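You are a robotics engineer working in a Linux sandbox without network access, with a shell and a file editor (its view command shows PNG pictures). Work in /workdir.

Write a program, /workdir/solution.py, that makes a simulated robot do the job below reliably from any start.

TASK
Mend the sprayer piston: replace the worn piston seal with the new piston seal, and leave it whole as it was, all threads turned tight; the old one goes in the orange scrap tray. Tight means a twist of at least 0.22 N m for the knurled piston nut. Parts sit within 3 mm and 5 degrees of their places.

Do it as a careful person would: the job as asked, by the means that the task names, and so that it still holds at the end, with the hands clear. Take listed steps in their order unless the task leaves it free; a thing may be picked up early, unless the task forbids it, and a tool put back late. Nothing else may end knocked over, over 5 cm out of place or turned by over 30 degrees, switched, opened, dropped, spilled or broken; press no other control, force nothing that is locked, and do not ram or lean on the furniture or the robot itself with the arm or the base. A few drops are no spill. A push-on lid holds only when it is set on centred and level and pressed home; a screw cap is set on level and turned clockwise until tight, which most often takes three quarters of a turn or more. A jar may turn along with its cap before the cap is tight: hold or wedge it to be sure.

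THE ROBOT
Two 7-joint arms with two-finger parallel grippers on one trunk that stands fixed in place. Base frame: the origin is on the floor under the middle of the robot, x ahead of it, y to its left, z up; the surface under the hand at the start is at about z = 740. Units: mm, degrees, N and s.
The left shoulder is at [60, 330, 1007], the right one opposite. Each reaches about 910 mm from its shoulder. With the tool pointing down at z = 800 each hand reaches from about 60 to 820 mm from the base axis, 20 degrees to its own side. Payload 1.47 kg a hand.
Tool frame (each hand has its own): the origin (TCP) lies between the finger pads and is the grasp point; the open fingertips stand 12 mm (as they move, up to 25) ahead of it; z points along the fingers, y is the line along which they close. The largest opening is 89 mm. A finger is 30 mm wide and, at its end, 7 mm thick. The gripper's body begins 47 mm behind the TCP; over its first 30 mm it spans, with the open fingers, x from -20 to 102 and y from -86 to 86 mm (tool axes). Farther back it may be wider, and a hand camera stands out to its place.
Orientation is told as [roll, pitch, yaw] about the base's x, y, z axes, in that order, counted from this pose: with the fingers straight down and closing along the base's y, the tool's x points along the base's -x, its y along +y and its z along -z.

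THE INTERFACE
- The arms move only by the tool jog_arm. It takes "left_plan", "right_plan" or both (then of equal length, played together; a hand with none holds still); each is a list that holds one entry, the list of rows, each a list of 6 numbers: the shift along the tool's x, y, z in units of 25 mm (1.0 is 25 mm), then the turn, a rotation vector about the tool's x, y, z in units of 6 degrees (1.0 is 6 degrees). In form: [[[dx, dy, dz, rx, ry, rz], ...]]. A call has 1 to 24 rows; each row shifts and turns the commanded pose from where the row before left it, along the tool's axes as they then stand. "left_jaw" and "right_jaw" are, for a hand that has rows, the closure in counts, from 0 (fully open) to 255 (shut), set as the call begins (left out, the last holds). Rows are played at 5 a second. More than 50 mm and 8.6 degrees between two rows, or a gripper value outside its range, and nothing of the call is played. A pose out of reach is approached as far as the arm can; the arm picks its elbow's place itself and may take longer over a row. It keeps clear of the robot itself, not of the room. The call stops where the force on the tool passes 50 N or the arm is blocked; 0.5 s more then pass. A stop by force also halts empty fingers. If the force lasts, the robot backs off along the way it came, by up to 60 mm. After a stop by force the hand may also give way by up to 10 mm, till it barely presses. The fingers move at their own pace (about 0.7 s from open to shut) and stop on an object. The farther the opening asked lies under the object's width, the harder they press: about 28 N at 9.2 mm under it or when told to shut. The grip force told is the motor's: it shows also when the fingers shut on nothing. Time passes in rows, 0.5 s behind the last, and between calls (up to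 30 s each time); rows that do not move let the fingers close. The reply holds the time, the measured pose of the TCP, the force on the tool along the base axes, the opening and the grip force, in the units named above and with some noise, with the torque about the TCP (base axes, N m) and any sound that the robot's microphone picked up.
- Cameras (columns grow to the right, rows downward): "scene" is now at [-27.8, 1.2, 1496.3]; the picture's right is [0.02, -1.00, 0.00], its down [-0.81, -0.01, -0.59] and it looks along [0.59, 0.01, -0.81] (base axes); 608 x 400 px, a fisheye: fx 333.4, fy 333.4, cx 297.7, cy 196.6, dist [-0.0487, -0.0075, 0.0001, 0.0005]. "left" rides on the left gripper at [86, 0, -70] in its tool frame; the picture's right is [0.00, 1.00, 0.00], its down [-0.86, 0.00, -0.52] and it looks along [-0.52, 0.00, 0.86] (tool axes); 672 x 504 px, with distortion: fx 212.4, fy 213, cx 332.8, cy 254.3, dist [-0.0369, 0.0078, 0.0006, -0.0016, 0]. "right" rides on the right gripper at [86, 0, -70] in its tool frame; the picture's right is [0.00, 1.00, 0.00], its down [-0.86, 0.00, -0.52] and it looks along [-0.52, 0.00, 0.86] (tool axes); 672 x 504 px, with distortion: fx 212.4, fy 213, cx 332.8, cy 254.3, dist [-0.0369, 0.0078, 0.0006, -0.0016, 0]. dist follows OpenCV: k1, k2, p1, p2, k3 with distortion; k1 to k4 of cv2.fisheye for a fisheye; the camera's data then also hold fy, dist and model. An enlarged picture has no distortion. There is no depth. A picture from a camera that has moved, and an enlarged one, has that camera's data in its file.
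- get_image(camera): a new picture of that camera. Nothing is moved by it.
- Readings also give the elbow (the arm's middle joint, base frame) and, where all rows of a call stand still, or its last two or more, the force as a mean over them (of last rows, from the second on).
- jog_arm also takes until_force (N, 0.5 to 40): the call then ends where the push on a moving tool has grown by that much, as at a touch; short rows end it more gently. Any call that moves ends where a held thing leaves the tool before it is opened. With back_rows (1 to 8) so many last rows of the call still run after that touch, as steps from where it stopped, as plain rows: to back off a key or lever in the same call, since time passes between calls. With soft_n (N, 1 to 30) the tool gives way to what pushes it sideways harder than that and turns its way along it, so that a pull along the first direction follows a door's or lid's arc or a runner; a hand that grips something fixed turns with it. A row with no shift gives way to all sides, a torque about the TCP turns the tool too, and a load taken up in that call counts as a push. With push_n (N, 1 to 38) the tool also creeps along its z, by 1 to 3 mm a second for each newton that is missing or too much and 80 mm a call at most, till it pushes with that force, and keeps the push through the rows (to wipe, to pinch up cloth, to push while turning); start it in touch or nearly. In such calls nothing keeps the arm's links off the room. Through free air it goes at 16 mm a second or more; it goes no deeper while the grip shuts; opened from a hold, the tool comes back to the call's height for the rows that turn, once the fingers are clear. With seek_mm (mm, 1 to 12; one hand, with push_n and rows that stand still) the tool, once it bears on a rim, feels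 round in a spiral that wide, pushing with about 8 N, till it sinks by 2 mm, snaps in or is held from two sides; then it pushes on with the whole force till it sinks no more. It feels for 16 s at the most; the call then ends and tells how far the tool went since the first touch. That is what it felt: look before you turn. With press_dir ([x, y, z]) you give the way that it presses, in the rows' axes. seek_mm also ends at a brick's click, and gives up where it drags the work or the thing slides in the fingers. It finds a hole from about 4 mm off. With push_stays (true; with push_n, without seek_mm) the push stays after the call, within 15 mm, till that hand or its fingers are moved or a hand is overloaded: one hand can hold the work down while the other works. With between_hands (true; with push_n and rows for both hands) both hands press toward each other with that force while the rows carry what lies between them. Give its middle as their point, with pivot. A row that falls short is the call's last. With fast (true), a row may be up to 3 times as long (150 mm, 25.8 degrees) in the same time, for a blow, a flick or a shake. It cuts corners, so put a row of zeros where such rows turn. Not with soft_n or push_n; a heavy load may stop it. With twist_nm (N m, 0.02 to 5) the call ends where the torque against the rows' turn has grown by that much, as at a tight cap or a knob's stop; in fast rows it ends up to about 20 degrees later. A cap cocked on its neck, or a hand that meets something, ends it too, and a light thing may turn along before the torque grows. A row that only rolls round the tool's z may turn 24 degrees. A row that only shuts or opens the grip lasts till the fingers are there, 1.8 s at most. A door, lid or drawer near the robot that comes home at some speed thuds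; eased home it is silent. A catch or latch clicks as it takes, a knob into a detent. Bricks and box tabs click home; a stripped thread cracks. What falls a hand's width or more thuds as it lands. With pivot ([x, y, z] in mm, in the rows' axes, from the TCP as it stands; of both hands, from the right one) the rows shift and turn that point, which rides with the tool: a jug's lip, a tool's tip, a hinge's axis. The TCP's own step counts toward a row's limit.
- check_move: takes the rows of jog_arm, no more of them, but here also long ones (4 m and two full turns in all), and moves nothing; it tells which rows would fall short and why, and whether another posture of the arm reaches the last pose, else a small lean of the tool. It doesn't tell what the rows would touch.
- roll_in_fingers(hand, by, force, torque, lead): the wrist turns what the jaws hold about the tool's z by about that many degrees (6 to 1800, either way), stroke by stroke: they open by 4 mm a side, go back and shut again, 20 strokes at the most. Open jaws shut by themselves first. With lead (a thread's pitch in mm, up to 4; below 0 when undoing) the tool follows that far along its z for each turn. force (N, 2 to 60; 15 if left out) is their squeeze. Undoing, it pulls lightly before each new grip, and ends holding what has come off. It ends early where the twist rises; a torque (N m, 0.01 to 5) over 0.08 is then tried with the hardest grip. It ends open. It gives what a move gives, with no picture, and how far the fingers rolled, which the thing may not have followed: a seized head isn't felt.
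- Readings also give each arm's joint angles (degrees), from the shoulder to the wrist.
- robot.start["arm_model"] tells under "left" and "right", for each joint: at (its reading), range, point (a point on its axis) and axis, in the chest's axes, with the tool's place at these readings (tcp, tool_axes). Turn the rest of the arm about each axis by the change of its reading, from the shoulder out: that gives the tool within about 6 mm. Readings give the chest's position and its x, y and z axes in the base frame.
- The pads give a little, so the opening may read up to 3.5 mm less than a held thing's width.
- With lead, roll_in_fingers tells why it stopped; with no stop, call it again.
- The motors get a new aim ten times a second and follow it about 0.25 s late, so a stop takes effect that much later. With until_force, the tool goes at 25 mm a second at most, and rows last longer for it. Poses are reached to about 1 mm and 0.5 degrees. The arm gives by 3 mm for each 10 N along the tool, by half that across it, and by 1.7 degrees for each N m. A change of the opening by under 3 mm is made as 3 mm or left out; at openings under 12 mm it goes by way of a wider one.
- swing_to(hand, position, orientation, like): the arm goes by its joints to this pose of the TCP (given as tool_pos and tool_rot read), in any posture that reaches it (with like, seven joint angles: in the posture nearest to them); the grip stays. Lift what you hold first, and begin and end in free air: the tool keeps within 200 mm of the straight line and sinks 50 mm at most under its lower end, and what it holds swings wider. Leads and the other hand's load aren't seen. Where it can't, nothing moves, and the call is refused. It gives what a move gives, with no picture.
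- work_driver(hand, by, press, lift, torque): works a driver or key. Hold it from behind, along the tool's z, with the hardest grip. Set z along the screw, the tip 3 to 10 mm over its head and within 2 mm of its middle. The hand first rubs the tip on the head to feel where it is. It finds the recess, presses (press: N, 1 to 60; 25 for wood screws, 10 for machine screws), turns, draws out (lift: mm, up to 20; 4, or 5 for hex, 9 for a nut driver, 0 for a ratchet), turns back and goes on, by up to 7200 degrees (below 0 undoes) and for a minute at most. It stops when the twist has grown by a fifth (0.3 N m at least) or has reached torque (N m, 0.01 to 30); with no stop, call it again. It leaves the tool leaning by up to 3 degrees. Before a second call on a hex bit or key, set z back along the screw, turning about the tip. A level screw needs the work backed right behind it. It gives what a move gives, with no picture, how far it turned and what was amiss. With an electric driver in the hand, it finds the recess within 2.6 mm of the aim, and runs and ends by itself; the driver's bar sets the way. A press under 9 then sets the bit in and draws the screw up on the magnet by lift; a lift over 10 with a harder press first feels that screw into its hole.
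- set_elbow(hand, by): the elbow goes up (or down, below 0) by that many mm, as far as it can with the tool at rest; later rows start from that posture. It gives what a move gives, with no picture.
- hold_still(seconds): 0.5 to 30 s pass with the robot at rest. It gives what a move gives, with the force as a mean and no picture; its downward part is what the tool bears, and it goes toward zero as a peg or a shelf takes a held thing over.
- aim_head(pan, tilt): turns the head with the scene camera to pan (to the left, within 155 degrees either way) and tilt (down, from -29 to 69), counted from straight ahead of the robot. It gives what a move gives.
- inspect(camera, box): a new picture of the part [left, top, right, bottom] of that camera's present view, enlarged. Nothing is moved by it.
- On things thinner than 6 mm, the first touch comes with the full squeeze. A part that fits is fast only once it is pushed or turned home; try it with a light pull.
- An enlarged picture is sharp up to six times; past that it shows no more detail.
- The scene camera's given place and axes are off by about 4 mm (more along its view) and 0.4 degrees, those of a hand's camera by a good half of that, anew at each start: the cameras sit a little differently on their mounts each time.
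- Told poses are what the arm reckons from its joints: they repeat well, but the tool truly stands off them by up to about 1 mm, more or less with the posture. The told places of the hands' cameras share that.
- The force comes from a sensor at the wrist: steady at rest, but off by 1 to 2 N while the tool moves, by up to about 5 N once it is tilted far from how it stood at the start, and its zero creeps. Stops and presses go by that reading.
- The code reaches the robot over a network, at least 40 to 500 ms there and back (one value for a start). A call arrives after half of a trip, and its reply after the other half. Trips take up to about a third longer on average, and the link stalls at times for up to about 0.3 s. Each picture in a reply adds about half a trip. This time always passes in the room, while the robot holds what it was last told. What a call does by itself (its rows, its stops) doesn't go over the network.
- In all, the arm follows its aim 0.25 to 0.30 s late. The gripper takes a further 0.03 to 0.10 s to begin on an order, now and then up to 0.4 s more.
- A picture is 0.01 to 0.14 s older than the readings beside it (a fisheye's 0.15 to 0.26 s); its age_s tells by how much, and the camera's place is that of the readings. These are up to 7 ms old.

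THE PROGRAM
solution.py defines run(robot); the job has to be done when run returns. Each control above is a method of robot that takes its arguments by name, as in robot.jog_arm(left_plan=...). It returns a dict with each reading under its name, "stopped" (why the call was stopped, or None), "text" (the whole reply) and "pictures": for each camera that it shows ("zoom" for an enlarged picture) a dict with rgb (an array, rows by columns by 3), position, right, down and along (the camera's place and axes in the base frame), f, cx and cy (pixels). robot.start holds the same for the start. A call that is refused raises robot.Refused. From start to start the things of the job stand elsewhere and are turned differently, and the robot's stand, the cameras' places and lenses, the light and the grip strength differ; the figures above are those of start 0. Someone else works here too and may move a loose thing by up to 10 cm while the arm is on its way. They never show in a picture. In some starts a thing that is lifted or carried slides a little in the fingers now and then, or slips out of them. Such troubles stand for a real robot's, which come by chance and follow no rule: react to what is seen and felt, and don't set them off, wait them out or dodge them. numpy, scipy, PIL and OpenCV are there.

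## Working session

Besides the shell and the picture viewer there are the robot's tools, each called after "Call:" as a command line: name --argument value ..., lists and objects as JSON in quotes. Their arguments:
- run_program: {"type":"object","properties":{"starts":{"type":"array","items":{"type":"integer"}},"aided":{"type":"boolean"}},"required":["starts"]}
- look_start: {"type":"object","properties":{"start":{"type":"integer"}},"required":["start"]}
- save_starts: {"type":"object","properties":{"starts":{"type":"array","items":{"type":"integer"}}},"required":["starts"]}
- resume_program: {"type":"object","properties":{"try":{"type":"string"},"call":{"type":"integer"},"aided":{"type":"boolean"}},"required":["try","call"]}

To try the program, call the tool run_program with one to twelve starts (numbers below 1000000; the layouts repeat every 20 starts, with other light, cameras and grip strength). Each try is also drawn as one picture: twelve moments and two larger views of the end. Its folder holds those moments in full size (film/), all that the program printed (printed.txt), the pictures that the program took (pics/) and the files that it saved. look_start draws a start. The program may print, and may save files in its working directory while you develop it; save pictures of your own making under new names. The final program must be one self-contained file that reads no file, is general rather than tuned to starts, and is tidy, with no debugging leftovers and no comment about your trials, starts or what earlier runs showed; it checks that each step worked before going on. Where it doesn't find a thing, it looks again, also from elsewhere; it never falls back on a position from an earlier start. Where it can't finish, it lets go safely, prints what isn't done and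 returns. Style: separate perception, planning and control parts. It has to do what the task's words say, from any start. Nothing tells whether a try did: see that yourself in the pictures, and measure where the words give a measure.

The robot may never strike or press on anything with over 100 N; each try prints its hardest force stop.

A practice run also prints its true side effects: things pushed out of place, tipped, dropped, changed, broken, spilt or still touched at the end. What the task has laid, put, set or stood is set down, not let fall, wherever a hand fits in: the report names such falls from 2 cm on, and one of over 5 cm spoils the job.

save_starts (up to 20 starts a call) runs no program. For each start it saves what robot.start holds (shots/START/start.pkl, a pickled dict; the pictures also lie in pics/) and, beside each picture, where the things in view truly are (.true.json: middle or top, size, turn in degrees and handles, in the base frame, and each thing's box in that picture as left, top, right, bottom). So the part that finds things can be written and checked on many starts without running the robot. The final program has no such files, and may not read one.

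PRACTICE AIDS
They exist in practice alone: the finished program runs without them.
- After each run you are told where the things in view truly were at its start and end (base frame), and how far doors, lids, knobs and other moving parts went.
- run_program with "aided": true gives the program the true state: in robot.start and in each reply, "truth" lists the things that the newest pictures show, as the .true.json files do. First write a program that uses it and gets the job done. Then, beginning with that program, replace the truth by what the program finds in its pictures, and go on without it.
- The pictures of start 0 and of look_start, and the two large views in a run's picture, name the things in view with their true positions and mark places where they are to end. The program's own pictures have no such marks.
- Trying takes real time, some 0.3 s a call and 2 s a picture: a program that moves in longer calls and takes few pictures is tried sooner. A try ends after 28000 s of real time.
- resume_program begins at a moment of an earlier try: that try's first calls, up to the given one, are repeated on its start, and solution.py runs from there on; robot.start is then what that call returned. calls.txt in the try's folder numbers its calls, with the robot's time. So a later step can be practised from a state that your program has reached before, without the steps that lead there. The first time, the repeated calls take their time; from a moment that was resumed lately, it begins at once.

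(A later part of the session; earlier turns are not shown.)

Call:
run_program --starts '[148,150,153,156,157,159]' --aided true

```text
start 148: the program ran to its end; ended at 400 s after 155 calls; force stops 0; side effects: none; picture: runs/017_start148/film.png
truly, at the start (base frame, mm): new piston seal middle [430.0, -37.0, 747.0], turned 149.0 degrees; blue packing ring middle [540.0, 70.0, 821.0], turned -90.0 degrees; leather packing ring middle [540.0, 70.0, 832.0], turned -90.0 degrees; blue packing ring middle [540.0, 70.0, 843.0], turned -90.0 degrees; brass gland middle [540.0, 70.0, 855.0], turned -90.0 degrees; knurled piston nut middle [540.0, 70.0, 875.0], turned -90.0 degrees; worn piston seal middle [540.0, 70.0, 809.0], turned -90.0 degrees; scrap top [511.0, -159.0, 744.0], turned 89.0 degrees; orange scrap tray middle [511.0, -159.0, 752.0], turned 89.0 degrees; arm cover middle [430.0, 456.0, 757.0], turned -90.0 degrees; leaflet middle [791.0, 95.0, 873.0], turned -107.0 degrees
truly, at the end (base frame, mm): new piston seal middle [430.0, -37.0, 747.0], turned 149.0 degrees; blue packing ring middle [540.0, 70.0, 821.0], turned -90.0 degrees; leather packing ring middle [540.0, 70.0, 832.0], turned -90.0 degrees; blue packing ring middle [540.0, 70.0, 843.0], turned -90.0 degrees; brass gland middle [540.0, 70.0, 855.0], turned -90.0 degrees; knurled piston nut middle [377.0, 133.0, 757.0], turned -96.0 degrees; worn piston seal middle [540.0, 70.0, 809.0], turned -90.0 degrees; scrap top [511.0, -159.0, 744.0], turned 89.0 degrees; arm cover middle [430.0, 456.0, 757.0], turned -90.0 degrees; white sample box right front ear middle [370.0, -491.0, 741.0], turned to -0.0 degrees (shut 90.0, open 0.0); hinge damper middle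 [427.0, 514.0, 762.0], turned -90.0 degrees; white sample box inner wall middle [475.0, -439.0, 741.0], turned to 0.0 degrees (shut 90.0, open 0.0); flange cover middle [477.0, 485.0, 755.0], turned -90.0 degrees; white sample box wall top middle [475.0, -466.0, 741.0], turned to -0.0 degrees (shut 90.0, open 0.0); white sample box front wall middle [475.0, -493.0, 741.0], turned to -0.0 degrees (shut 90.0, open 0.0); fittings board middle [505.0, 485.0, 752.0], turned -90.0 degrees
truly, parts that move: white sample box right front ear turns from 90 (shut) to 0 (open) degrees: -0 at the start, -0 to -0 on the way, -0 at the end; white sample box inner wall turns from 90 (shut) to 0 (open) degrees: 0 at the start, 0 to 0 on the way, 0 at the end; white sample box wall top turns from 90 (shut) to 0 (open) degrees: -0 at the start, -0 to -0 on the way, -0 at the end; white sample box front wall turns from 90 (shut) to 0 (open) degrees: -0 at the start, -0 to -0 on the way, -0 at the end; white sample box left front ear turns from 90 (shut) to 0 (open) degrees: -0 at the start, -0 to -0 on the way, -0 at the end
Stopped: the knurled piston nut could not be picked up. Not done: take the nut off; take the brass gland off; take the blue packing ring off; take the leather packing ring off; take the blue packing ring off; lay the worn seal in the scrap tray; put the new piston seal on; put the blue packing ring on; put the leather packing ring on; put the blue packing ring on; put the brass gland on; start the nut on its thread; turn the nut tight; check the finished piston; check that the worn seal is still in the tray.

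start 150: the program ran to its end; ended at 274 s after 85 calls; force stops 1, the hardest at 56 N; side effects: none; picture: runs/017_start150/film.png
truly, at the start (base frame, mm): new piston seal middle [423.0, -63.0, 747.0], turned 109.0 degrees; blue packing ring middle [540.0, 70.0, 821.0], turned -90.0 degrees; leather packing ring middle [540.0, 70.0, 832.0], turned -90.0 degrees; blue packing ring middle [540.0, 70.0, 843.0], turned -90.0 degrees; brass gland middle [540.0, 70.0, 855.0], turned -90.0 degrees; knurled piston nut middle [540.0, 70.0, 875.0], turned -90.0 degrees; worn piston seal middle [540.0, 70.0, 809.0], turned -90.0 degrees; scrap top [533.0, -118.0, 744.0], turned 87.0 degrees; orange scrap tray middle [533.0, -118.0, 752.0], turned 87.0 degrees
truly, at the end (base frame, mm): new piston seal middle [423.0, -63.0, 747.0], turned 109.0 degrees; blue packing ring middle [540.0, 70.0, 821.0], turned -90.0 degrees; leather packing ring middle [540.0, 70.0, 832.0], turned -90.0 degrees; blue packing ring middle [540.0, 70.0, 843.0], turned -90.0 degrees; brass gland middle [540.0, 70.0, 855.0], turned -90.0 degrees; knurled piston nut middle [424.0, 120.0, 759.0], turned -157.0 degrees; worn piston seal middle [540.0, 70.0, 809.0], turned -90.0 degrees; scrap top [533.0, -118.0, 744.0], turned 87.0 degrees; arm cover middle [430.0, 456.0, 757.0], turned -90.0 degrees; white sample box right front ear middle [370.0, -491.0, 741.0], turned to -0.0 degrees (shut 90.0, open 0.0); hinge damper middle [427.0, 514.0, 762.0], turned -90.0 degrees; white sample box inner wall middle [475.0, -440.0, 741.0], turned to 0.0 degrees (shut 90.0, open 0.0); flange cover middle [477.0, 485.0, 755.0], turned -90.0 degrees; white sample box wall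 top middle [475.0, -466.0, 741.0], turned to -0.0 degrees (shut 90.0, open 0.0); white sample box front wall middle [475.0, -493.0, 741.0], turned to -0.0 degrees (shut 90.0, open 0.0); fittings board middle [505.0, 485.0, 752.0], turned -90.0 degrees
truly, parts that move: white sample box right front ear turns from 90 (shut) to 0 (open) degrees: -0 at the start, -0 to -0 on the way, -0 at the end; white sample box inner wall turns from 90 (shut) to 0 (open) degrees: 0 at the start, 0 to 0 on the way, 0 at the end; white sample box wall top turns from 90 (shut) to 0 (open) degrees: -0 at the start, -0 to -0 on the way, -0 at the end; white sample box front wall turns from 90 (shut) to 0 (open) degrees: -0 at the start, -0 to -0 on the way, -0 at the end
Stopped: the left hand cannot get to [573.  82. 855.]. Not done: take the nut off; take the brass gland off; take the blue packing ring off; take the leather packing ring off; take the blue packing ring off; lay the worn seal in the scrap tray; put the new piston seal on; put the blue packing ring on; put the leather packing ring on; put the blue packing ring on; put the brass gland on; start the nut on its thread; turn the nut tight; check the finished piston; check that the worn seal is still in the tray.

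start 153: the program ran to its end; ended at 407 s after 145 calls; force stops 0; side effects: none; picture: runs/017_start153/film.png
truly, at the start (base frame, mm): new piston seal middle [412.0, 69.0, 747.0], turned -108.0 degrees; blue packing ring middle [540.0, 120.0, 821.0], turned -90.0 degrees; leather packing ring middle [540.0, 120.0, 832.0], turned -90.0 degrees; blue packing ring middle [540.0, 120.0, 843.0], turned -90.0 degrees; brass gland middle [540.0, 120.0, 855.0], turned -90.0 degrees; knurled piston nut middle [540.0, 120.0, 875.0], turned -90.0 degrees; worn piston seal middle [540.0, 120.0, 809.0], turned -90.0 degrees; scrap top [603.0, -62.0, 744.0], turned -119.0 degrees
truly, at the end (base frame, mm): new piston seal middle [450.0, 97.0, 747.0], turned -108.0 degrees; blue packing ring middle [540.0, 120.0, 821.0], turned -90.0 degrees; leather packing ring middle [540.0, 120.0, 832.0], turned -90.0 degrees; blue packing ring middle [540.0, 120.0, 843.0], turned -90.0 degrees; brass gland middle [540.0, 120.0, 855.0], turned -90.0 degrees; knurled piston nut middle [375.0, 182.0, 757.0], turned -3.0 degrees; worn piston seal middle [540.0, 120.0, 809.0], turned -90.0 degrees; scrap top [603.0, -62.0, 744.0], turned -119.0 degrees; white sample box right front ear middle [370.0, -441.0, 741.0], turned to -0.0 degrees (shut 90.0, open 0.0); white sample box inner wall middle [475.0, -389.0, 741.0], turned to 0.0 degrees (shut 90.0, open 0.0); arm cover middle [430.0, 506.0, 757.0], turned -90.0 degrees; white sample box wall top middle [475.0, -416.0, 741.0], turned to -0.0 degrees (shut 90.0, open 0.0); white sample box front wall middle [475.0, -443.0, 741.0], turned to -0.0 degrees (shut 90.0, open 0.0); white sample box right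 side middle [370.0, -548.0, 741.0], turned to 0.0 degrees (shut 90.0, open 0.0); hinge damper middle [427.0, 564.0, 762.0], turned -90.0 degrees; flange cover middle [477.0, 535.0, 755.0], turned -90.0 degrees
truly, parts that move: white sample box right front ear turns from 90 (shut) to 0 (open) degrees: -0 at the start, -0 to -0 on the way, -0 at the end; white sample box inner wall turns from 90 (shut) to 0 (open) degrees: 0 at the start, 0 to 0 on the way, 0 at the end; white sample box wall top turns from 90 (shut) to 0 (open) degrees: -0 at the start, -0 to -0 on the way, -0 at the end; white sample box front wall turns from 90 (shut) to 0 (open) degrees: -0 at the start, -0 to -0 on the way, -0 at the end; white sample box right side turns from 90 (shut) to 0 (open) degrees: 0 at the start, 0 to 0 on the way, 0 at the end
Stopped: the knurled piston nut could not be picked up. Not done: take the nut off; take the brass gland off; take the blue packing ring off; take the leather packing ring off; take the blue packing ring off; lay the worn seal in the scrap tray; put the new piston seal on; put the blue packing ring on; put the leather packing ring on; put the blue packing ring on; put the brass gland on; start the nut on its thread; turn the nut tight; check the finished piston; check that the worn seal is still in the tray.

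start 156: the program ran to its end; ended at 482 s after 151 calls; force stops 0; side effects: none; picture: runs/017_start156/film.png
truly, at the start (base frame, mm): new piston seal middle [444.0, -99.0, 747.0], turned -146.0 degrees; blue packing ring middle [540.0, -30.0, 821.0], turned -90.0 degrees; leather packing ring middle [540.0, -30.0, 832.0], turned -90.0 degrees; blue packing ring middle [540.0, -30.0, 843.0], turned -90.0 degrees; brass gland middle [540.0, -30.0, 855.0], turned -90.0 degrees; knurled piston nut middle [540.0, -30.0, 875.0], turned -90.0 degrees; worn piston seal middle [540.0, -30.0, 809.0], turned -90.0 degrees; scrap top [581.0, -202.0, 744.0], turned 88.0 degrees; orange scrap tray middle [581.0, -202.0, 752.0], turned 88.0 degrees; arm cover middle [430.0, 356.0, 757.0], turned -90.0 degrees; white sample box inner wall middle [475.0, -539.0, 741.0], turned to 0.0 degrees (shut 90.0, open 0.0)
truly, at the end (base frame, mm): new piston seal middle [444.0, -99.0, 747.0], turned -146.0 degrees; blue packing ring middle [540.0, -30.0, 821.0], turned -90.0 degrees; leather packing ring middle [540.0, -30.0, 832.0], turned -90.0 degrees; blue packing ring middle [540.0, -30.0, 843.0], turned -90.0 degrees; brass gland middle [540.0, -30.0, 855.0], turned -90.0 degrees; knurled piston nut middle [374.0, 68.0, 759.0], turned 23.0 degrees; worn piston seal middle [540.0, -30.0, 809.0], turned -90.0 degrees; scrap top [581.0, -202.0, 744.0], turned 88.0 degrees; arm cover middle [430.0, 356.0, 757.0], turned -90.0 degrees; hinge damper middle [427.0, 414.0, 762.0], turned -90.0 degrees; flange cover middle [477.0, 385.0, 755.0], turned -90.0 degrees; fittings board middle [505.0, 385.0, 752.0], turned -90.0 degrees; yellow taped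 hinge middle [585.0, 385.0, 766.0], turned -90.0 degrees; white sample box inner wall middle [475.0, -539.0, 741.0], turned to 0.0 degrees (shut 90.0, open 0.0); white sample box right front ear middle [370.0, -591.0, 741.0], turned to -0.0 degrees (shut 90.0, open 0.0)
truly, parts that move: white sample box inner wall turns from 90 (shut) to 0 (open) degrees: 0 at the start, 0 to 0 on the way, 0 at the end; white sample box right front ear turns from 90 (shut) to 0 (open) degrees: -0 at the start, -0 to -0 on the way, -0 at the end; white sample box wall top turns from 90 (shut) to 0 (open) degrees: -0 at the start, -0 to -0 on the way, -0 at the end; white sample box front wall turns from 90 (shut) to 0 (open) degrees: -0 at the start, -0 to -0 on the way, -0 at the end; white sample box left front ear turns from 90 (shut) to 0 (open) degrees: -0 at the start, -0 to -0 on the way, -0 at the end
Stopped: the knurled piston nut could not be picked up. Not done: take the nut off; take the brass gland off; take the blue packing ring off; take the leather packing ring off; take the blue packing ring off; lay the worn seal in the scrap tray; put the new piston seal on; put the blue packing ring on; put the leather packing ring on; put the blue packing ring on; put the brass gland on; start the nut on its thread; turn the nut tight; check the finished piston; check that the worn seal is still in the tray.

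start 157: the program ran to its end; ended at 430 s after 160 calls; force stops 0; side effects: none; picture: runs/017_start157/film.png
truly, at the start (base frame, mm): new piston seal middle [550.0, 39.0, 747.0], turned -113.0 degrees; blue packing ring middle [640.0, 120.0, 821.0], turned -90.0 degrees; leather packing ring middle [640.0, 120.0, 832.0], turned -90.0 degrees; blue packing ring middle [640.0, 120.0, 843.0], turned -90.0 degrees; brass gland middle [640.0, 120.0, 855.0], turned -90.0 degrees; knurled piston nut middle [640.0, 120.0, 875.0], turned -90.0 degrees; worn piston seal middle [640.0, 120.0, 809.0], turned -90.0 degrees; scrap top [612.0, -95.0, 744.0], turned -71.0 degrees; orange scrap tray middle [612.0, -95.0, 752.0], turned -71.0 degrees
truly, at the end (base frame, mm): new piston seal middle [550.0, 39.0, 747.0], turned -113.0 degrees; blue packing ring middle [640.0, 120.0, 821.0], turned -90.0 degrees; leather packing ring middle [640.0, 120.0, 832.0], turned -90.0 degrees; blue packing ring middle [640.0, 120.0, 843.0], turned -90.0 degrees; brass gland middle [640.0, 120.0, 855.0], turned -90.0 degrees; knurled piston nut middle [474.0, 173.0, 758.0], turned 26.0 degrees; worn piston seal middle [640.0, 120.0, 809.0], turned -90.0 degrees; scrap top [612.0, -95.0, 744.0], turned -71.0 degrees; white sample box right front ear middle [470.0, -441.0, 741.0], turned to -0.0 degrees (shut 90.0, open 0.0); arm cover middle [530.0, 506.0, 757.0], turned -90.0 degrees; white sample box right side middle [470.0, -548.0, 741.0], turned to 0.0 degrees (shut 90.0, open 0.0); white sample box inner wall middle [575.0, -389.0, 741.0], turned to 0.0 degrees (shut 90.0, open 0.0)
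truly, parts that move: white sample box right front ear turns from 90 (shut) to 0 (open) degrees: -0 at the start, -0 to -0 on the way, -0 at the end; white sample box right side turns from 90 (shut) to 0 (open) degrees: 0 at the start, 0 to 0 on the way, 0 at the end; white sample box inner wall turns from 90 (shut) to 0 (open) degrees: 0 at the start, 0 to 0 on the way, 0 at the end
Stopped: the knurled piston nut could not be picked up. Not done: take the nut off; take the brass gland off; take the blue packing ring off; take the leather packing ring off; take the blue packing ring off; lay the worn seal in the scrap tray; put the new piston seal on; put the blue packing ring on; put the leather packing ring on; put the blue packing ring on; put the brass gland on; start the nut on its thread; turn the nut tight; check the finished piston; check that the worn seal is still in the tray.

start 159: the program ran to its end; ended at 192 s after 62 calls; force stops 0; side effects: none; picture: runs/017_start159/film.png
truly, at the start (base frame, mm): new piston seal middle [392.0, -150.0, 747.0], turned -59.0 degrees; blue packing ring middle [490.0, 70.0, 821.0], turned -90.0 degrees; leather packing ring middle [490.0, 70.0, 832.0], turned -90.0 degrees; blue packing ring middle [490.0, 70.0, 843.0], turned -90.0 degrees; brass gland middle [490.0, 70.0, 855.0], turned -90.0 degrees; knurled piston nut middle [490.0, 70.0, 875.0], turned -90.0 degrees; worn piston seal middle [490.0, 70.0, 809.0], turned -90.0 degrees; scrap top [516.0, -115.0, 744.0], turned -141.0 degrees; orange scrap tray middle [516.0, -115.0, 752.0], turned -141.0 degrees; white sample box inner wall middle [425.0, -439.0, 741.0], turned to 0.0 degrees (shut 90.0, open 0.0); white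 sample box wall top middle [425.0, -466.0, 741.0], turned to -0.0 degrees (shut 90.0, open 0.0); white sample box front wall middle [425.0, -493.0, 741.0], turned to -0.0 degrees (shut 90.0, open 0.0); white sample box right front ear middle [320.0, -491.0, 741.0], turned to -0.0 degrees (shut 90.0, open 0.0); white sample box left front ear middle [530.0, -491.0, 741.0], turned to -0.0 degrees (shut 90.0, open 0.0); yellow sample block middle [600.0, -460.0, 749.0], turned -86.0 degrees
truly, at the end (base frame, mm): new piston seal middle [392.0, -150.0, 747.0], turned -59.0 degrees; blue packing ring middle [490.0, 70.0, 821.0], turned -75.0 degrees; leather packing ring middle [490.0, 70.0, 832.0], turned -90.0 degrees; blue packing ring middle [490.0, 69.0, 857.0], turned -90.0 degrees; brass gland middle [490.0, 60.0, 875.0], turned -93.0 degrees; knurled piston nut middle [308.0, 101.0, 759.0], turned 10.0 degrees; worn piston seal middle [490.0, 70.0, 809.0], turned -75.0 degrees; scrap top [516.0, -115.0, 744.0], turned -141.0 degrees; arm cover middle [380.0, 456.0, 757.0], turned -90.0 degrees; hinge damper middle [377.0, 514.0, 762.0], turned -90.0 degrees; white sample box inner wall middle [425.0, -439.0, 741.0], turned to 0.0 degrees (shut 90.0, open 0.0); white sample box right front ear middle [320.0, -491.0, 741.0], turned to -0.0 degrees (shut 90.0, open 0.0); flange cover middle [427.0, 485.0, 755.0], turned -90.0 degrees; white sample box wall top middle [425.0, -466.0, 741.0], turned to -0.0 degrees (shut 90.0, open 0.0); white sample box front wall middle [425.0, -493.0, 741.0], turned to -0.0 degrees (shut 90.0, open 0.0); fittings board middle [455.0, 485.0, 752.0], turned -90.0 degrees
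truly, parts that move: white sample box inner wall turns from 90 (shut) to 0 (open) degrees: 0 at the start, 0 to 0 on the way, 0 at the end; white sample box wall top turns from 90 (shut) to 0 (open) degrees: -0 at the start, -0 to -0 on the way, -0 at the end; white sample box front wall turns from 90 (shut) to 0 (open) degrees: -0 at the start, -0 to -0 on the way, -0 at the end; white sample box right front ear turns from 90 (shut) to 0 (open) degrees: -0 at the start, -0 to -0 on the way, -0 at the end; white sample box left front ear turns from 90 (shut) to 0 (open) degrees: -0 at the start, -0 to -0 on the way, -0 at the end; white sample box right side turns from 90 (shut) to 0 (open) degrees: 0 at the start, 0 to 0 on the way, 0 at the end
Stopped: the left hand cannot get to [479. 107. 855.]. Not done: take the nut off; take the brass gland off; take the blue packing ring off; take the leather packing ring off; take the blue packing ring off; lay the worn seal in the scrap tray; put the new piston seal on; put the blue packing ring on; put the leather packing ring on; put the blue packing ring on; put the brass gland on; start the nut on its thread; turn the nut tight; check the finished piston; check that the worn seal is still in the tray.
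```

```bash
cd /workdir && python3 faults.py 017
```

```text
== 017_start148 e blue packing ring on; put the brass gland on; start the nut on its thread; turn the nut tight; check the finished piston; check that the worn seal is still in the tray.
L 
  37 set_aside knurled side: L142 g L- L136 g L89 g L149 g L172 L180 GRIP35 laid g L144 g L180 L180 GRIP35 laid g L136 g L- L133 g/ L147 g L125 g L123 g L123 g L123 g L123 L123 GRIP24 g L124 L124 GRIP24 g L123 g L123 g L124 g L122 g L124 L126 GRIP24
== 017_start150 e blue packing ring on; put the brass gland on; start the nut on its thread; turn the nut tight; check the finished piston; check that the worn seal is still in the tray.
L SLIP rod=133 
  52 set_aside knurled side: L132 g L- L130 g/ L91 g L127 g/ L139 g
== 017_start153 e blue packing ring on; put the brass gland on; start the nut on its thread; turn the nut tight; check the finished piston; check that the worn seal is still in the tray.
L 
  34 set_aside knurled side: L154 g L131 L127 GRIP36 laid g L148 g L180 L180 GRIP36 laid g L135 g L133 g L131 L- GRIP25 g L89 g L132 g L127 g L- L131 g/ L149 g L139 g L128 g L123 L131 GRIP24 g L91 g L127 g/ L150 g/ L144 g L130 g L136
== 017_start156 e blue packing ring on; put the brass gland on; start the nut on its thread; turn the nut tight; check the finished piston; check that the worn seal is still in the tray.
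L 
  36 set_aside knurled side: L134 g L122 g L124 g L123 g L- L131 g L- L- L133 g L134 g L123 g L123 g L124 g L127 g L- L- L133 g L125 g L123 g L126 g L95 g L131 g L126 g L125 g/ L131 L131 touch26 g/ L129
== 017_start157 e blue packing ring on; put the brass gland on; start the nut on its thread; turn the nut tight; check the finished piston; check that the worn seal is still in the tray.
L 
  36 set_aside knurled side: L180 g L127 g L122 g L123 g L123 g L136 g L123 g L128 g L124 g L133 g L125 g L122 L- touch26 g L121 L- touch26 g L121 L- touch26 g L137 g L172 L128 GRIP36 laid g L142 g L144 g L180 L180 GRIP36 laid g L134 L135 g L131 L134 GRIP36 laid
== 017_start159 e blue packing ring on; put the brass gland on; start the nut on its thread; turn the nut tight; check the finished piston; check that the worn seal is still in the tray.
L 
  36 set_aside knurled side: L137 g L124 g L124 g/ L141 g/
```

```bash
cd /workdir && ls && wc -l src/*.py && cat build.sh && cat src/a_head.py
```

```text
__pycache__
bak
build.sh
camlib.py
digest.py
dropset.py
ed.py
faults.py
lib0.py
lib1.py
lib2.py
nutset.py
pics
plib.py
runs
sheet.py
shots
show.py
solution.py
src
start0
t1.py
t2.py
t3.py
t4.py
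t5.py
t6.py
t7.py
t8.py
v
   98 src/a_head.py
  322 src/b_perception.py
  162 src/c_planning.py
  223 src/d_control.py
  503 src/e_job.py
   50 src/z_debug.py
   16 src/z_exp.py
   33 src/z_fault.py
 1407 total
#!/bin/bash
cd /workdir; cat src/a_head.py src/b_perception.py src/c_planning.py src/d_control.py src/e_job.py > solution.py
for x in "$@"; do cat src/$x.py >> solution.py; done
python3 -m py_compile solution.py && wc -l solution.py
"""Replace the worn seal of the sprayer piston.

The nut is unscrewed, the rings are lifted off the rod one by one and parked on the table, the worn
seal goes into the scrap tray, and the piston is built up again on the new seal and tightened.

The file has four parts: perception (pictures to places), planning (reach, grasps, parking),
control (one arm's moves) and the job itself. Units are mm, degrees, N and N m, in the base frame.
"""
from dataclasses import dataclass, replace

import cv2
import numpy as np
from scipy import ndimage
from scipy.optimize import least_squares
from scipy.spatial.transform import Rotation

UP = np.array([0.0, 0.0, 1.0])
TABLE_Z = 740.0


class Unfinished(Exception):
    """A step cannot be done; the text says why."""


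def unit(vectors):
    return vectors / (np.linalg.norm(vectors, axis=-1, keepdims=True) + 1e-9)


def distance(a, b):
    """Distance between two points, seen from above."""
    return float(np.hypot(a[0] - b[0], a[1] - b[1]))


def point(place, z):
    return np.array([place[0], place[1], z], float)


def grid(*axes):
    """All combinations of the given coordinates, along the last dimension."""
    return np.stack(np.meshgrid(*axes, indexing="ij"), axis=-1).astype(float)


def span(half, step):
    count = int(half / step + 1e-6)
    return np.arange(-count, count + 1) * step


# ---------------------------------------------------------------------------------------------
# The things of the job
# ---------------------------------------------------------------------------------------------

@dataclass(frozen=True)
class Shape:
    """A round part. Arcs are (radius, height, from, to), in degrees from the side facing the camera."""
    name: str
    height: float
    radius: float
    edges: tuple      # arcs along which a picture shows an edge
    patches: tuple    # (colour, arc): arcs that show that colour
    ribs: tuple = ()  # edges along the axis: (radius, degrees, from height, to height)


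def ring(name, height, colour):
    edges = ((22, height, -180, 180), (12, height, -180, 180), (22, 0, -65, 65), (10.5, 0, 140, 220))
    patches = ((colour, (17, height, -180, 180)), (colour, (22, height / 2, -50, 50)))
    return Shape(name, height, 22.0, edges, patches)


NEW_SEAL = ring("new piston seal", 14, "red")
WORN_SEAL = ring("worn piston seal", 14, "dark")
BLUE_RING = ring("blue packing ring", 11, "blue")
LEATHER_RING = ring("leather packing ring", 11, "tan")
GLAND = ring("brass gland", 12, "brass")
NUT = Shape("knurled piston nut", 28, 18.2,
            edges=((10.6, 28, -180, 180), (19, 19.4, -125, 125), (13, 15.3, -70, 70), (20, 0, -65, 65)),
            patches=(("chrome", (6, 28, -180, 180)), ("chrome", (16, 20, -120, 120))))
NUT_FROM_SIDE = replace(NUT,
                        edges=((18.2, 0, -90, 90), (18.2, 19.4, -90, 90), (13, 25, -90, 90), (10.6, 28, -90, 90)),
                        patches=(("chrome", (18, 10, -60, 60)),),
                        ribs=tuple((18.2, angle, 2, 19) for angle in (-85, -45, -15, 15, 45, 85)))
NUT_FROM_BELOW = replace(NUT,
                         edges=((18.2, 0, -180, 180), (7, 0, -180, 180), (18.2, 19.4, -70, 70)),
                         patches=(("dark", (2, 0, -180, 180)), ("chrome", (12, 0, -180, 180))))
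# How a nut that has fallen over may lie: what shows of it, its tilt, and the height of its underside's middle.
FALLEN_NUTS = ((NUT_FROM_SIDE, 90, 18.2), (NUT_FROM_BELOW, 136, 27.0), (NUT_FROM_BELOW, 180, 28.0))
PACKING = (BLUE_RING, LEATHER_RING, BLUE_RING, GLAND)     # above the seal, from the bottom up

# Heights on the piston, counted from the table.
PLATE_TOP, BLOCK_TOP, SEAL_SEAT, SHANK_TOP, NUT_SEAT, STUD_TOP, NUT_TOP = 8, 40, 62, 117, 121, 138, 149
NUT_ON_STUD = STUD_TOP - 5     # the nut's underside as it rests on the stud, short of the thread
PISTON = Shape("piston", NUT_TOP, 22.0,
               edges=((10.6, 149, -180, 180), (19, 140.4, -125, 125), (22, 121, -80, 80),
                      (22, 109, -70, 70), (22, 98, -70, 70), (22, 87, -70, 70), (22, 76, -70, 70)),
               patches=(("blue", (35, PLATE_TOP, -110, 110)), ("blue", (22, 81, -50, 50)),
                        ("blue", (22, 103, -50, 50)), ("brass", (22, 115, -50, 50))))
PITCH = 1.75
TRAY_HALF, TRAY_FLOOR, TRAY_RIM = (55.0, 45.0), 4.0, 25.0
```

```bash
cd /workdir && cat src/b_perception.py
```

```text
# ---------------------------------------------------------------------------------------------
# Perception
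# ---------------------------------------------------------------------------------------------

# Ranges of hue, saturation and brightness, once the table's grey is scaled to (1, 1, 1).
COLOURS = {
    "red": ((-25, 11), (0.25, 1.0), (0.3, 9.0)),
    "orange": ((10, 30), (0.3, 1.0), (0.55, 9.0)),
    "tan": ((13, 35), (0.3, 1.0), (0.2, 9.0)),
    "brass": ((35, 65), (0.3, 1.0), (0.2, 9.0)),
    "blue": ((195, 245), (0.25, 1.0), (0.15, 9.0)),
    "dark": ((-25, 335), (0.0, 1.0), (0.0, 0.62)),
    "grey": ((-25, 335), (0.0, 0.4), (0.0, 9.0)),
    "brown": ((-25, 40), (0.0, 1.0), (0.0, 0.8)),
}
CELL = 2.5


class View:
    """A picture with its camera. For a hand's camera, `tool_axes` and `gap` tell what the hand hides."""

    def __init__(self, picture, tool_axes=None, gap=0.0, correction=0.0):
        self.picture = picture
        self.eye = np.asarray(picture["position"], float) + correction
        self.axes = np.array([picture["right"], picture["down"], picture["along"]], float)
        self.tool_axes, self.gap = tool_axes, gap
        rgb = np.asarray(picture["rgb"], np.float32)
        pixels = rgb[::4, ::4].reshape(-1, 3)
        brightest = pixels.max(axis=1)
        greys = pixels[(np.ptp(pixels, axis=1) < 0.25 * brightest) & (brightest > 55)]
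        self.rgb = rgb / (np.median(greys, axis=0) if len(greys) else np.float32(128))
        self.hsv = cv2.cvtColor(cv2.GaussianBlur(self.rgb, (0, 0), 0.7), cv2.COLOR_RGB2HSV)
        self.tone = np.sqrt(self.rgb + np.float32(0.02))
        self.cache = {}

    def project(self, points):
        local = (points - self.eye) @ self.axes.T
        depth = np.maximum(local[..., 2], 1.0)
        a, b = local[..., 0] / depth, local[..., 1] / depth
        r2, k = a * a + b * b, self.picture.get("dist")
        if self.picture.get("model") == "fisheye":
            r = np.sqrt(r2) + 1e-9
            t = np.arctan(r)
            gain = t * np.polyval([k[3], k[2], k[1], k[0], 1], t * t) / r
            a, b = a * gain, b * gain
        elif k is not None:
            gain = np.polyval([k[4], k[1], k[0], 1], np.minimum(r2, 5.0))
            a, b = (a * gain + 2 * k[2] * a * b + k[3] * (r2 + 2 * a * a),
                    b * gain + k[2] * (r2 + 2 * b * b) + 2 * k[3] * a * b)
        f = self.picture["f"]
        return np.stack([f * a + self.picture["cx"], self.picture.get("fy", f) * b + self.picture["cy"]], -1)

    def pixels_per_mm(self, place):
        return self.picture["f"] / np.linalg.norm(place - self.eye)

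    def sees(self, points):
        """Which points are in the picture and not behind the hand or, if it has no gap, its load."""
        size = np.array(self.rgb.shape[1::-1])
        pixels = self.project(points)
        seen = np.all((pixels > 1) & (pixels < size - 2), axis=-1) & ((points - self.eye) @ self.axes[2] > 20)
        if self.tool_axes is not None:
            ray = (points - self.eye) @ self.tool_axes
            forward, sideways = -ray[..., 0] / ray[..., 2], np.abs(ray[..., 1] / ray[..., 2])
            past_fingers = (sideways > 0.9 * forward) | (sideways < self.gap / 200)
            seen &= (forward < 0.72) | (past_fingers & (forward < 1.2))
            if not self.gap:
                seen &= (forward < 0.55) | (sideways > 0.3)
        return seen

    @staticmethod
    def read(image, pixels):
        """Bilinear samples of an image at any array of pixel positions."""
        flat = pixels.reshape(-1, 2).astype(np.float32)
        padded = np.pad(flat, ((0, 1024 - len(flat) % 1024), (0, 0))).reshape(-1, 1024, 2)
        values = cv2.remap(image, padded, None, cv2.INTER_LINEAR, borderMode=cv2.BORDER_REPLICATE)
        return values.reshape(-1, *image.shape[2:])[:len(flat)].reshape(pixels.shape[:-1] + image.shape[2:])

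    def shows(self, colour, points):
        """How far each point has the colour, from 0 to 1. Chrome mirrors whatever is around it."""
        if colour == "chrome":
            return np.maximum(self.shows("grey", points), self.shows("brown", points))
        if colour not in self.cache:
            hue, saturation, value = cv2.split(self.hsv)
            channels = ((hue + 25) % 360 - 25, saturation, value)
            inside = [(c >= low) & (c <= high) for c, (low, high) in zip(channels, COLOURS[colour])]
            self.cache[colour] = np.all(inside, axis=0).astype(np.float32)
        return self.read(self.cache[colour], self.project(points))

    def edge_strength(self, pixels, normals, blur):
        """How clearly an edge runs through each pixel across its normal, from 0 to 1."""
        blur = round(max(blur, 0.8), 1)
        if blur not in self.cache:
            dy, dx = np.gradient(cv2.GaussianBlur(self.tone, (0, 0), blur) * blur, axis=(0, 1))
            self.cache[blur] = np.dstack([(dx * dx).sum(2), (dx * dy).sum(2), (dy * dy).sum(2)])
        xx, xy, yy = np.moveaxis(self.read(self.cache[blur], pixels), -1, 0)
        u, v = normals[..., 0], normals[..., 1]
        across = np.maximum(u * u * xx + 2 * u * v * xy + v * v * yy, 0)
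        along = np.maximum(xx + yy - across, 0)
        return np.tanh(np.maximum(np.sqrt(across) - np.sqrt(along), 0) / 0.05)


@dataclass
class Sighting:
    """Where a part was seen: the middle of its underside, its axis, and how well it fits."""
    place: np.ndarray
    axis: np.ndarray
    edges: float
    colour: float

    @property
    def score(self):
        return self.edges * self.colour

    @property
    def tilt(self):
        return float(np.degrees(np.arccos(np.clip(self.axis[2], -1, 1))))


def trace(view, places, axes, step, arcs, ribs=()):
    """Points and tangents along arcs and ribs of a part, for any number of places and axes of it."""
    rows = [(radius, height, np.radians(angle), False) for radius, height, start, end in arcs
            for angle in np.arange(start + step / 2, end, step)]
    rows += [(radius, height, np.radians(angle), True) for radius, angle, start, end in ribs
             for height in np.arange(start, end, step / 3)]
    radius, height, angle, is_rib = np.array(rows).T[..., None]
    to_eye = view.eye - places
    front = unit(to_eye - axes * np.sum(to_eye * axes, axis=-1, keepdims=True))
    side = np.cross(axes, front)
    places, axes, front, side = (v[..., None, :] for v in (places, axes, front, side))
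    points = places + height * axes + radius * (np.cos(angle) * front + np.sin(angle) * side)
    return points, np.where(is_rib, axes, np.cos(angle) * side - np.sin(angle) * front)


def outline(view, shape, places, axes, step):
    """Pixels and normals of the edges that a part would show."""
    points, tangents = trace(view, places, axes, step, shape.edges, shape.ribs)
    pixels = view.project(points)
    along = unit(view.project(points + 0.5 * tangents) - pixels)
    return pixels, along[..., ::-1] * [1, -1]


def edge_score(view, shape, places, axes, slack):
    """The share of a part's edges that the picture shows within about `slack` mm."""
    scale = view.pixels_per_mm(np.reshape(places, (-1, 3)).mean(axis=0))
    return view.edge_strength(*outline(view, shape, places, axes, 15), slack * scale).mean(axis=-1)


def colour_score(view, shape, places, axes):
    """The share of a part's patches that are in view and have their colours."""
    shares = []
    for colour, arc in shape.patches:
        points = trace(view, places, axes, 30, [arc])[0]
        shares.append((view.shows(colour, points) * view.sees(points)).mean(axis=-1))
    return np.mean(shares, axis=0)


def refine(view, shape, place, axis, rise, turn):
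    """Snap a part onto its edges. It may shift sideways, and rise and turn by about as much as is given."""
    def pose(change):
        return place + change[:3], Rotation.from_rotvec(change[3:], degrees=True).apply(axis)

    def misfit(change):
        pixels = outline(view, shape, *pose(change), 6)[0]
        gaps = np.sum((pixels - found) * normals, axis=-1) / scale
        return np.concatenate([weights * gaps, 0.3 * change / play])

    scale, change = view.pixels_per_mm(place), np.zeros(6)
    play = np.maximum([5, 5, rise, turn, turn, turn], 0.01)
    smooth = cv2.GaussianBlur(view.tone, (0, 0), max(0.6, 0.2 * scale))
    for reach in (1.5, 1.0, 0.7):
        pixels, normals = outline(view, shape, *pose(change), 6)
        steps = np.linspace(-1, 1, 41) * max(reach * scale, 1.5)
        profiles = view.read(smooth, pixels[:, None] + steps[:, None] * normals[:, None])
        slope = np.linalg.norm(np.gradient(profiles, steps / scale, axis=1), axis=-1)
        crest = (slope / (slope.max(axis=1, keepdims=True) + 1e-9)) ** 6
        found = pixels + normals * ((crest * steps).sum(axis=1) / (crest.sum(axis=1) + 1e-9))[:, None]
        weights = np.tanh((slope.max(axis=1) - slope.min(axis=1)) / 0.08)
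        change = least_squares(misfit, change, loss="cauchy", f_scale=0.25, max_nfev=15).x
    place, axis = pose(change)
    return Sighting(place, axis, float(edge_score(view, shape, place, axis, 0.4)),
                    float(colour_score(view, shape, place, axis)))


def plain_cells(view, centre, reach):
    """Level cells around a centre, which of them are in view, and which are smooth and grey."""
    cells = centre + grid(span(reach, CELL), span(reach, CELL), [0])[:, :, 0]
    tone = view.read(cv2.GaussianBlur(view.tone, (0, 0), 1.2 * view.pixels_per_mm(centre)), view.project(cells))
    kernel = np.ones((3, 3), np.uint8)
    rough = (cv2.dilate(tone, kernel) - cv2.erode(tone, kernel)).max(axis=-1)
    plain = (rough < 0.055) & (np.ptp(tone, axis=-1) < 0.1 * tone.max(axis=-1))
    return cells, view.sees(cells), plain


def leaning_axes(tilt):
    """Axes of a given tilt, all round."""
    tilt = np.radians(tilt)
    turns = np.linspace(0, 2 * np.pi, 1 + int(23 * np.sin(tilt)), endpoint=False)
    return np.stack([np.sin(tilt) * np.cos(turns), np.sin(tilt) * np.sin(turns), np.cos(tilt) + 0 * turns], -1)


def find(view, shape, centre, reach, tilt=0, play=0.0, allowed=None):
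    """Clear sightings of a part level with a centre and within `reach` of it, the best first.

    Its height and tilt may be off by about `play`. `allowed` tells of places whether it can be there."""
    axes = leaning_axes(tilt)
    middles, likely, plain = plain_cells(view, centre + shape.height / 2 * axes[0, 2] * UP, reach)
    likely &= ndimage.uniform_filter(1.0 - plain, 13) > 0.25
    if allowed:
        likely &= allowed(middles)
    scores = np.zeros((len(axes), *likely.shape))
    for axis, layer in zip(axes, scores):
        places, coloured = middles - shape.height / 2 * axis, likely.copy()
        coloured[likely] = colour_score(view, shape, places[likely], axis) > 0.5
        if coloured.any():
            layer[coloured] = edge_score(view, shape, places[coloured], axis, 1.2)
    best, axes = scores.max(axis=0), axes[scores.argmax(axis=0)]
    peaks = np.argwhere((best == ndimage.maximum_filter(best, 11)) & (best > 0.2))
    sightings = []
    for peak in sorted(map(tuple, peaks), key=lambda peak: -best[peak])[:4]:
        axis = axes[peak]
        nearby = middles[peak] - shape.height / 2 * axis + grid(span(2.5, 0.5), span(2.5, 0.5), [0]).reshape(-1, 3)
        place = nearby[edge_score(view, shape, nearby, axis, 0.5).argmax()]
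        sightings.append(refine(view, shape, place, axis, rise=play, turn=2 * play))
    clear = [sighting for sighting in sightings if sighting.edges > 0.45 and sighting.colour > 0.6]
    return sorted(clear, key=lambda sighting: -sighting.score)


def find_loose(view, shape, centre, reach, allowed):
    """Sightings of a part that lies at the level of a centre. The nut may have fallen over at allowed places."""
    sightings = find(view, shape, centre, reach)
    if shape is NUT:
        for looks, tilt, height in FALLEN_NUTS:
            sightings += find(view, looks, centre + height * UP, reach, tilt, play=2, allowed=allowed)
    for sighting in sightings:
        sighting.place = sighting.place + (sighting.axis - UP) * shape.height / 2
    return sightings


def find_held(view, shape, tcp, tool_axes, depth):
    """The sighting of a held part whose underside should lie `depth` ahead of the TCP."""
    offsets = grid(span(14.4, 1.2), span(4.8, 1.2), depth + span(10, 2), span(24, 8)).reshape(-1, 4)
    places = tcp + offsets[:, :3] @ tool_axes.T
    lean = np.radians(offsets[:, 3:])
    axes = np.sin(lean) * tool_axes[:, 0] - np.cos(lean) * tool_axes[:, 2]
    scores = edge_score(view, shape, places, axes, 0.7)
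    scores -= 0.002 * np.abs(offsets[:, 3]) + 0.004 * np.abs(offsets[:, 2] - depth)
    sightings = [refine(view, shape, places[i], axes[i], rise=4, turn=4) for i in np.argsort(-scores)[:3]]
    return max(sightings, key=lambda sighting: sighting.edges)


@dataclass
class Tray:
    centre: np.ndarray
    yaw: float
    score: float

    def margin(self, places):
        """How far inside the rim the places lie; below zero outside."""
        offset = np.asarray(places)[..., :2] - self.centre
        c, s = np.cos(np.radians(self.yaw)), np.sin(np.radians(self.yaw))
        local = np.abs(offset @ np.array([[c, -s], [s, c]]))
        return np.min(TRAY_HALF - local, axis=-1)


def find_tray(view, centre, reach):
    """The tray, if its outline fits something orange within about `reach` of a place on the table."""
    window, floor = grid(span(93, 3), span(93, 3)), centre[2]
    for half, yaw_step in ((reach + 90, 30), (105, 5)):
        cells = point(centre, floor + TRAY_RIM) + grid(span(half, 3), span(half, 3), [0])[:, :, 0]
        orange = ((2 * view.shows("orange", cells) - 1) * view.sees(cells)).astype(np.float32)
        foot_shift = (view.eye[:2] - centre[:2]) * TRAY_RIM / (view.eye[2] - floor)
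        trays = []
        for yaw in range(0, 180, yaw_step):
            rim = Tray(np.zeros(2), yaw, 0)
            margin = np.maximum(rim.margin(window), rim.margin(window - foot_shift) - 3)
            inside, around = margin > 1, (margin < -1) & (margin > -13)
            scores = cv2.filter2D(orange, -1, 0.6 * inside / inside.sum() - 0.4 * around / around.sum(),
                                  borderType=cv2.BORDER_CONSTANT)
            trays.append(Tray(cells.reshape(-1, 3)[scores.argmax(), :2], yaw, float(scores.max())))
        best = max(trays, key=lambda tray: tray.score)
        centre = best.centre
    return best if best.score > 0.6 else None


@dataclass
class Table:
    """Cells around the piston's foot, the bare room around each, and the height of what stands behind."""
    cells: np.ndarray
    room: np.ndarray
    backdrop: np.ndarray

    def at(self, layer, places):
        """The values of a layer at any places; beyond the map, those of its border."""
        index = np.round((places[..., :2] - self.cells[0, 0, :2]) / CELL).astype(int).clip(0, len(layer) - 1)
        return layer[index[..., 0], index[..., 1]]

    def is_open(self, place):
        """Whether a place is on the mapped table and in front of the backdrop."""
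        return distance(self.at(self.cells, place), place) < CELL and self.at(self.backdrop, place) == 0


def map_table(view, foot, tray):
    """Map the bare table. Anything broad behind the piston is taken to rise steeply from its edge."""
    cells, seen, plain = plain_cells(view, foot, 400)
    blots, count = ndimage.label(~plain)
    specks = ndimage.sum(~plain, blots, np.arange(count + 1)) * CELL ** 2 < 150
    room = ndimage.distance_transform_edt(np.pad(seen & (plain | specks[blots]), 1))[1:-1, 1:-1] * CELL
    patches = ndimage.label(room > 22)[0]
    beside = patches[(np.linalg.norm(cells - foot, axis=-1) < 160) & (cells[..., 0] < foot[0])]
    room *= np.isin(patches, beside[beside > 0])
    depth = ndimage.distance_transform_edt((room == 0) & (tray.margin(cells) < -22)) * CELL
    core = (depth > 85) & (cells[..., 0] > foot[0] + 75)
    broad = ndimage.distance_transform_edt(~core) * CELL < 40
    return Table(cells, room, 1.8 * depth * broad)


def is_bare(view, place):
    """Whether nothing lies on the table at a place."""
    cells, seen, plain = plain_cells(view, place, 40)
    return np.mean(seen & ~plain) < 0.08
```

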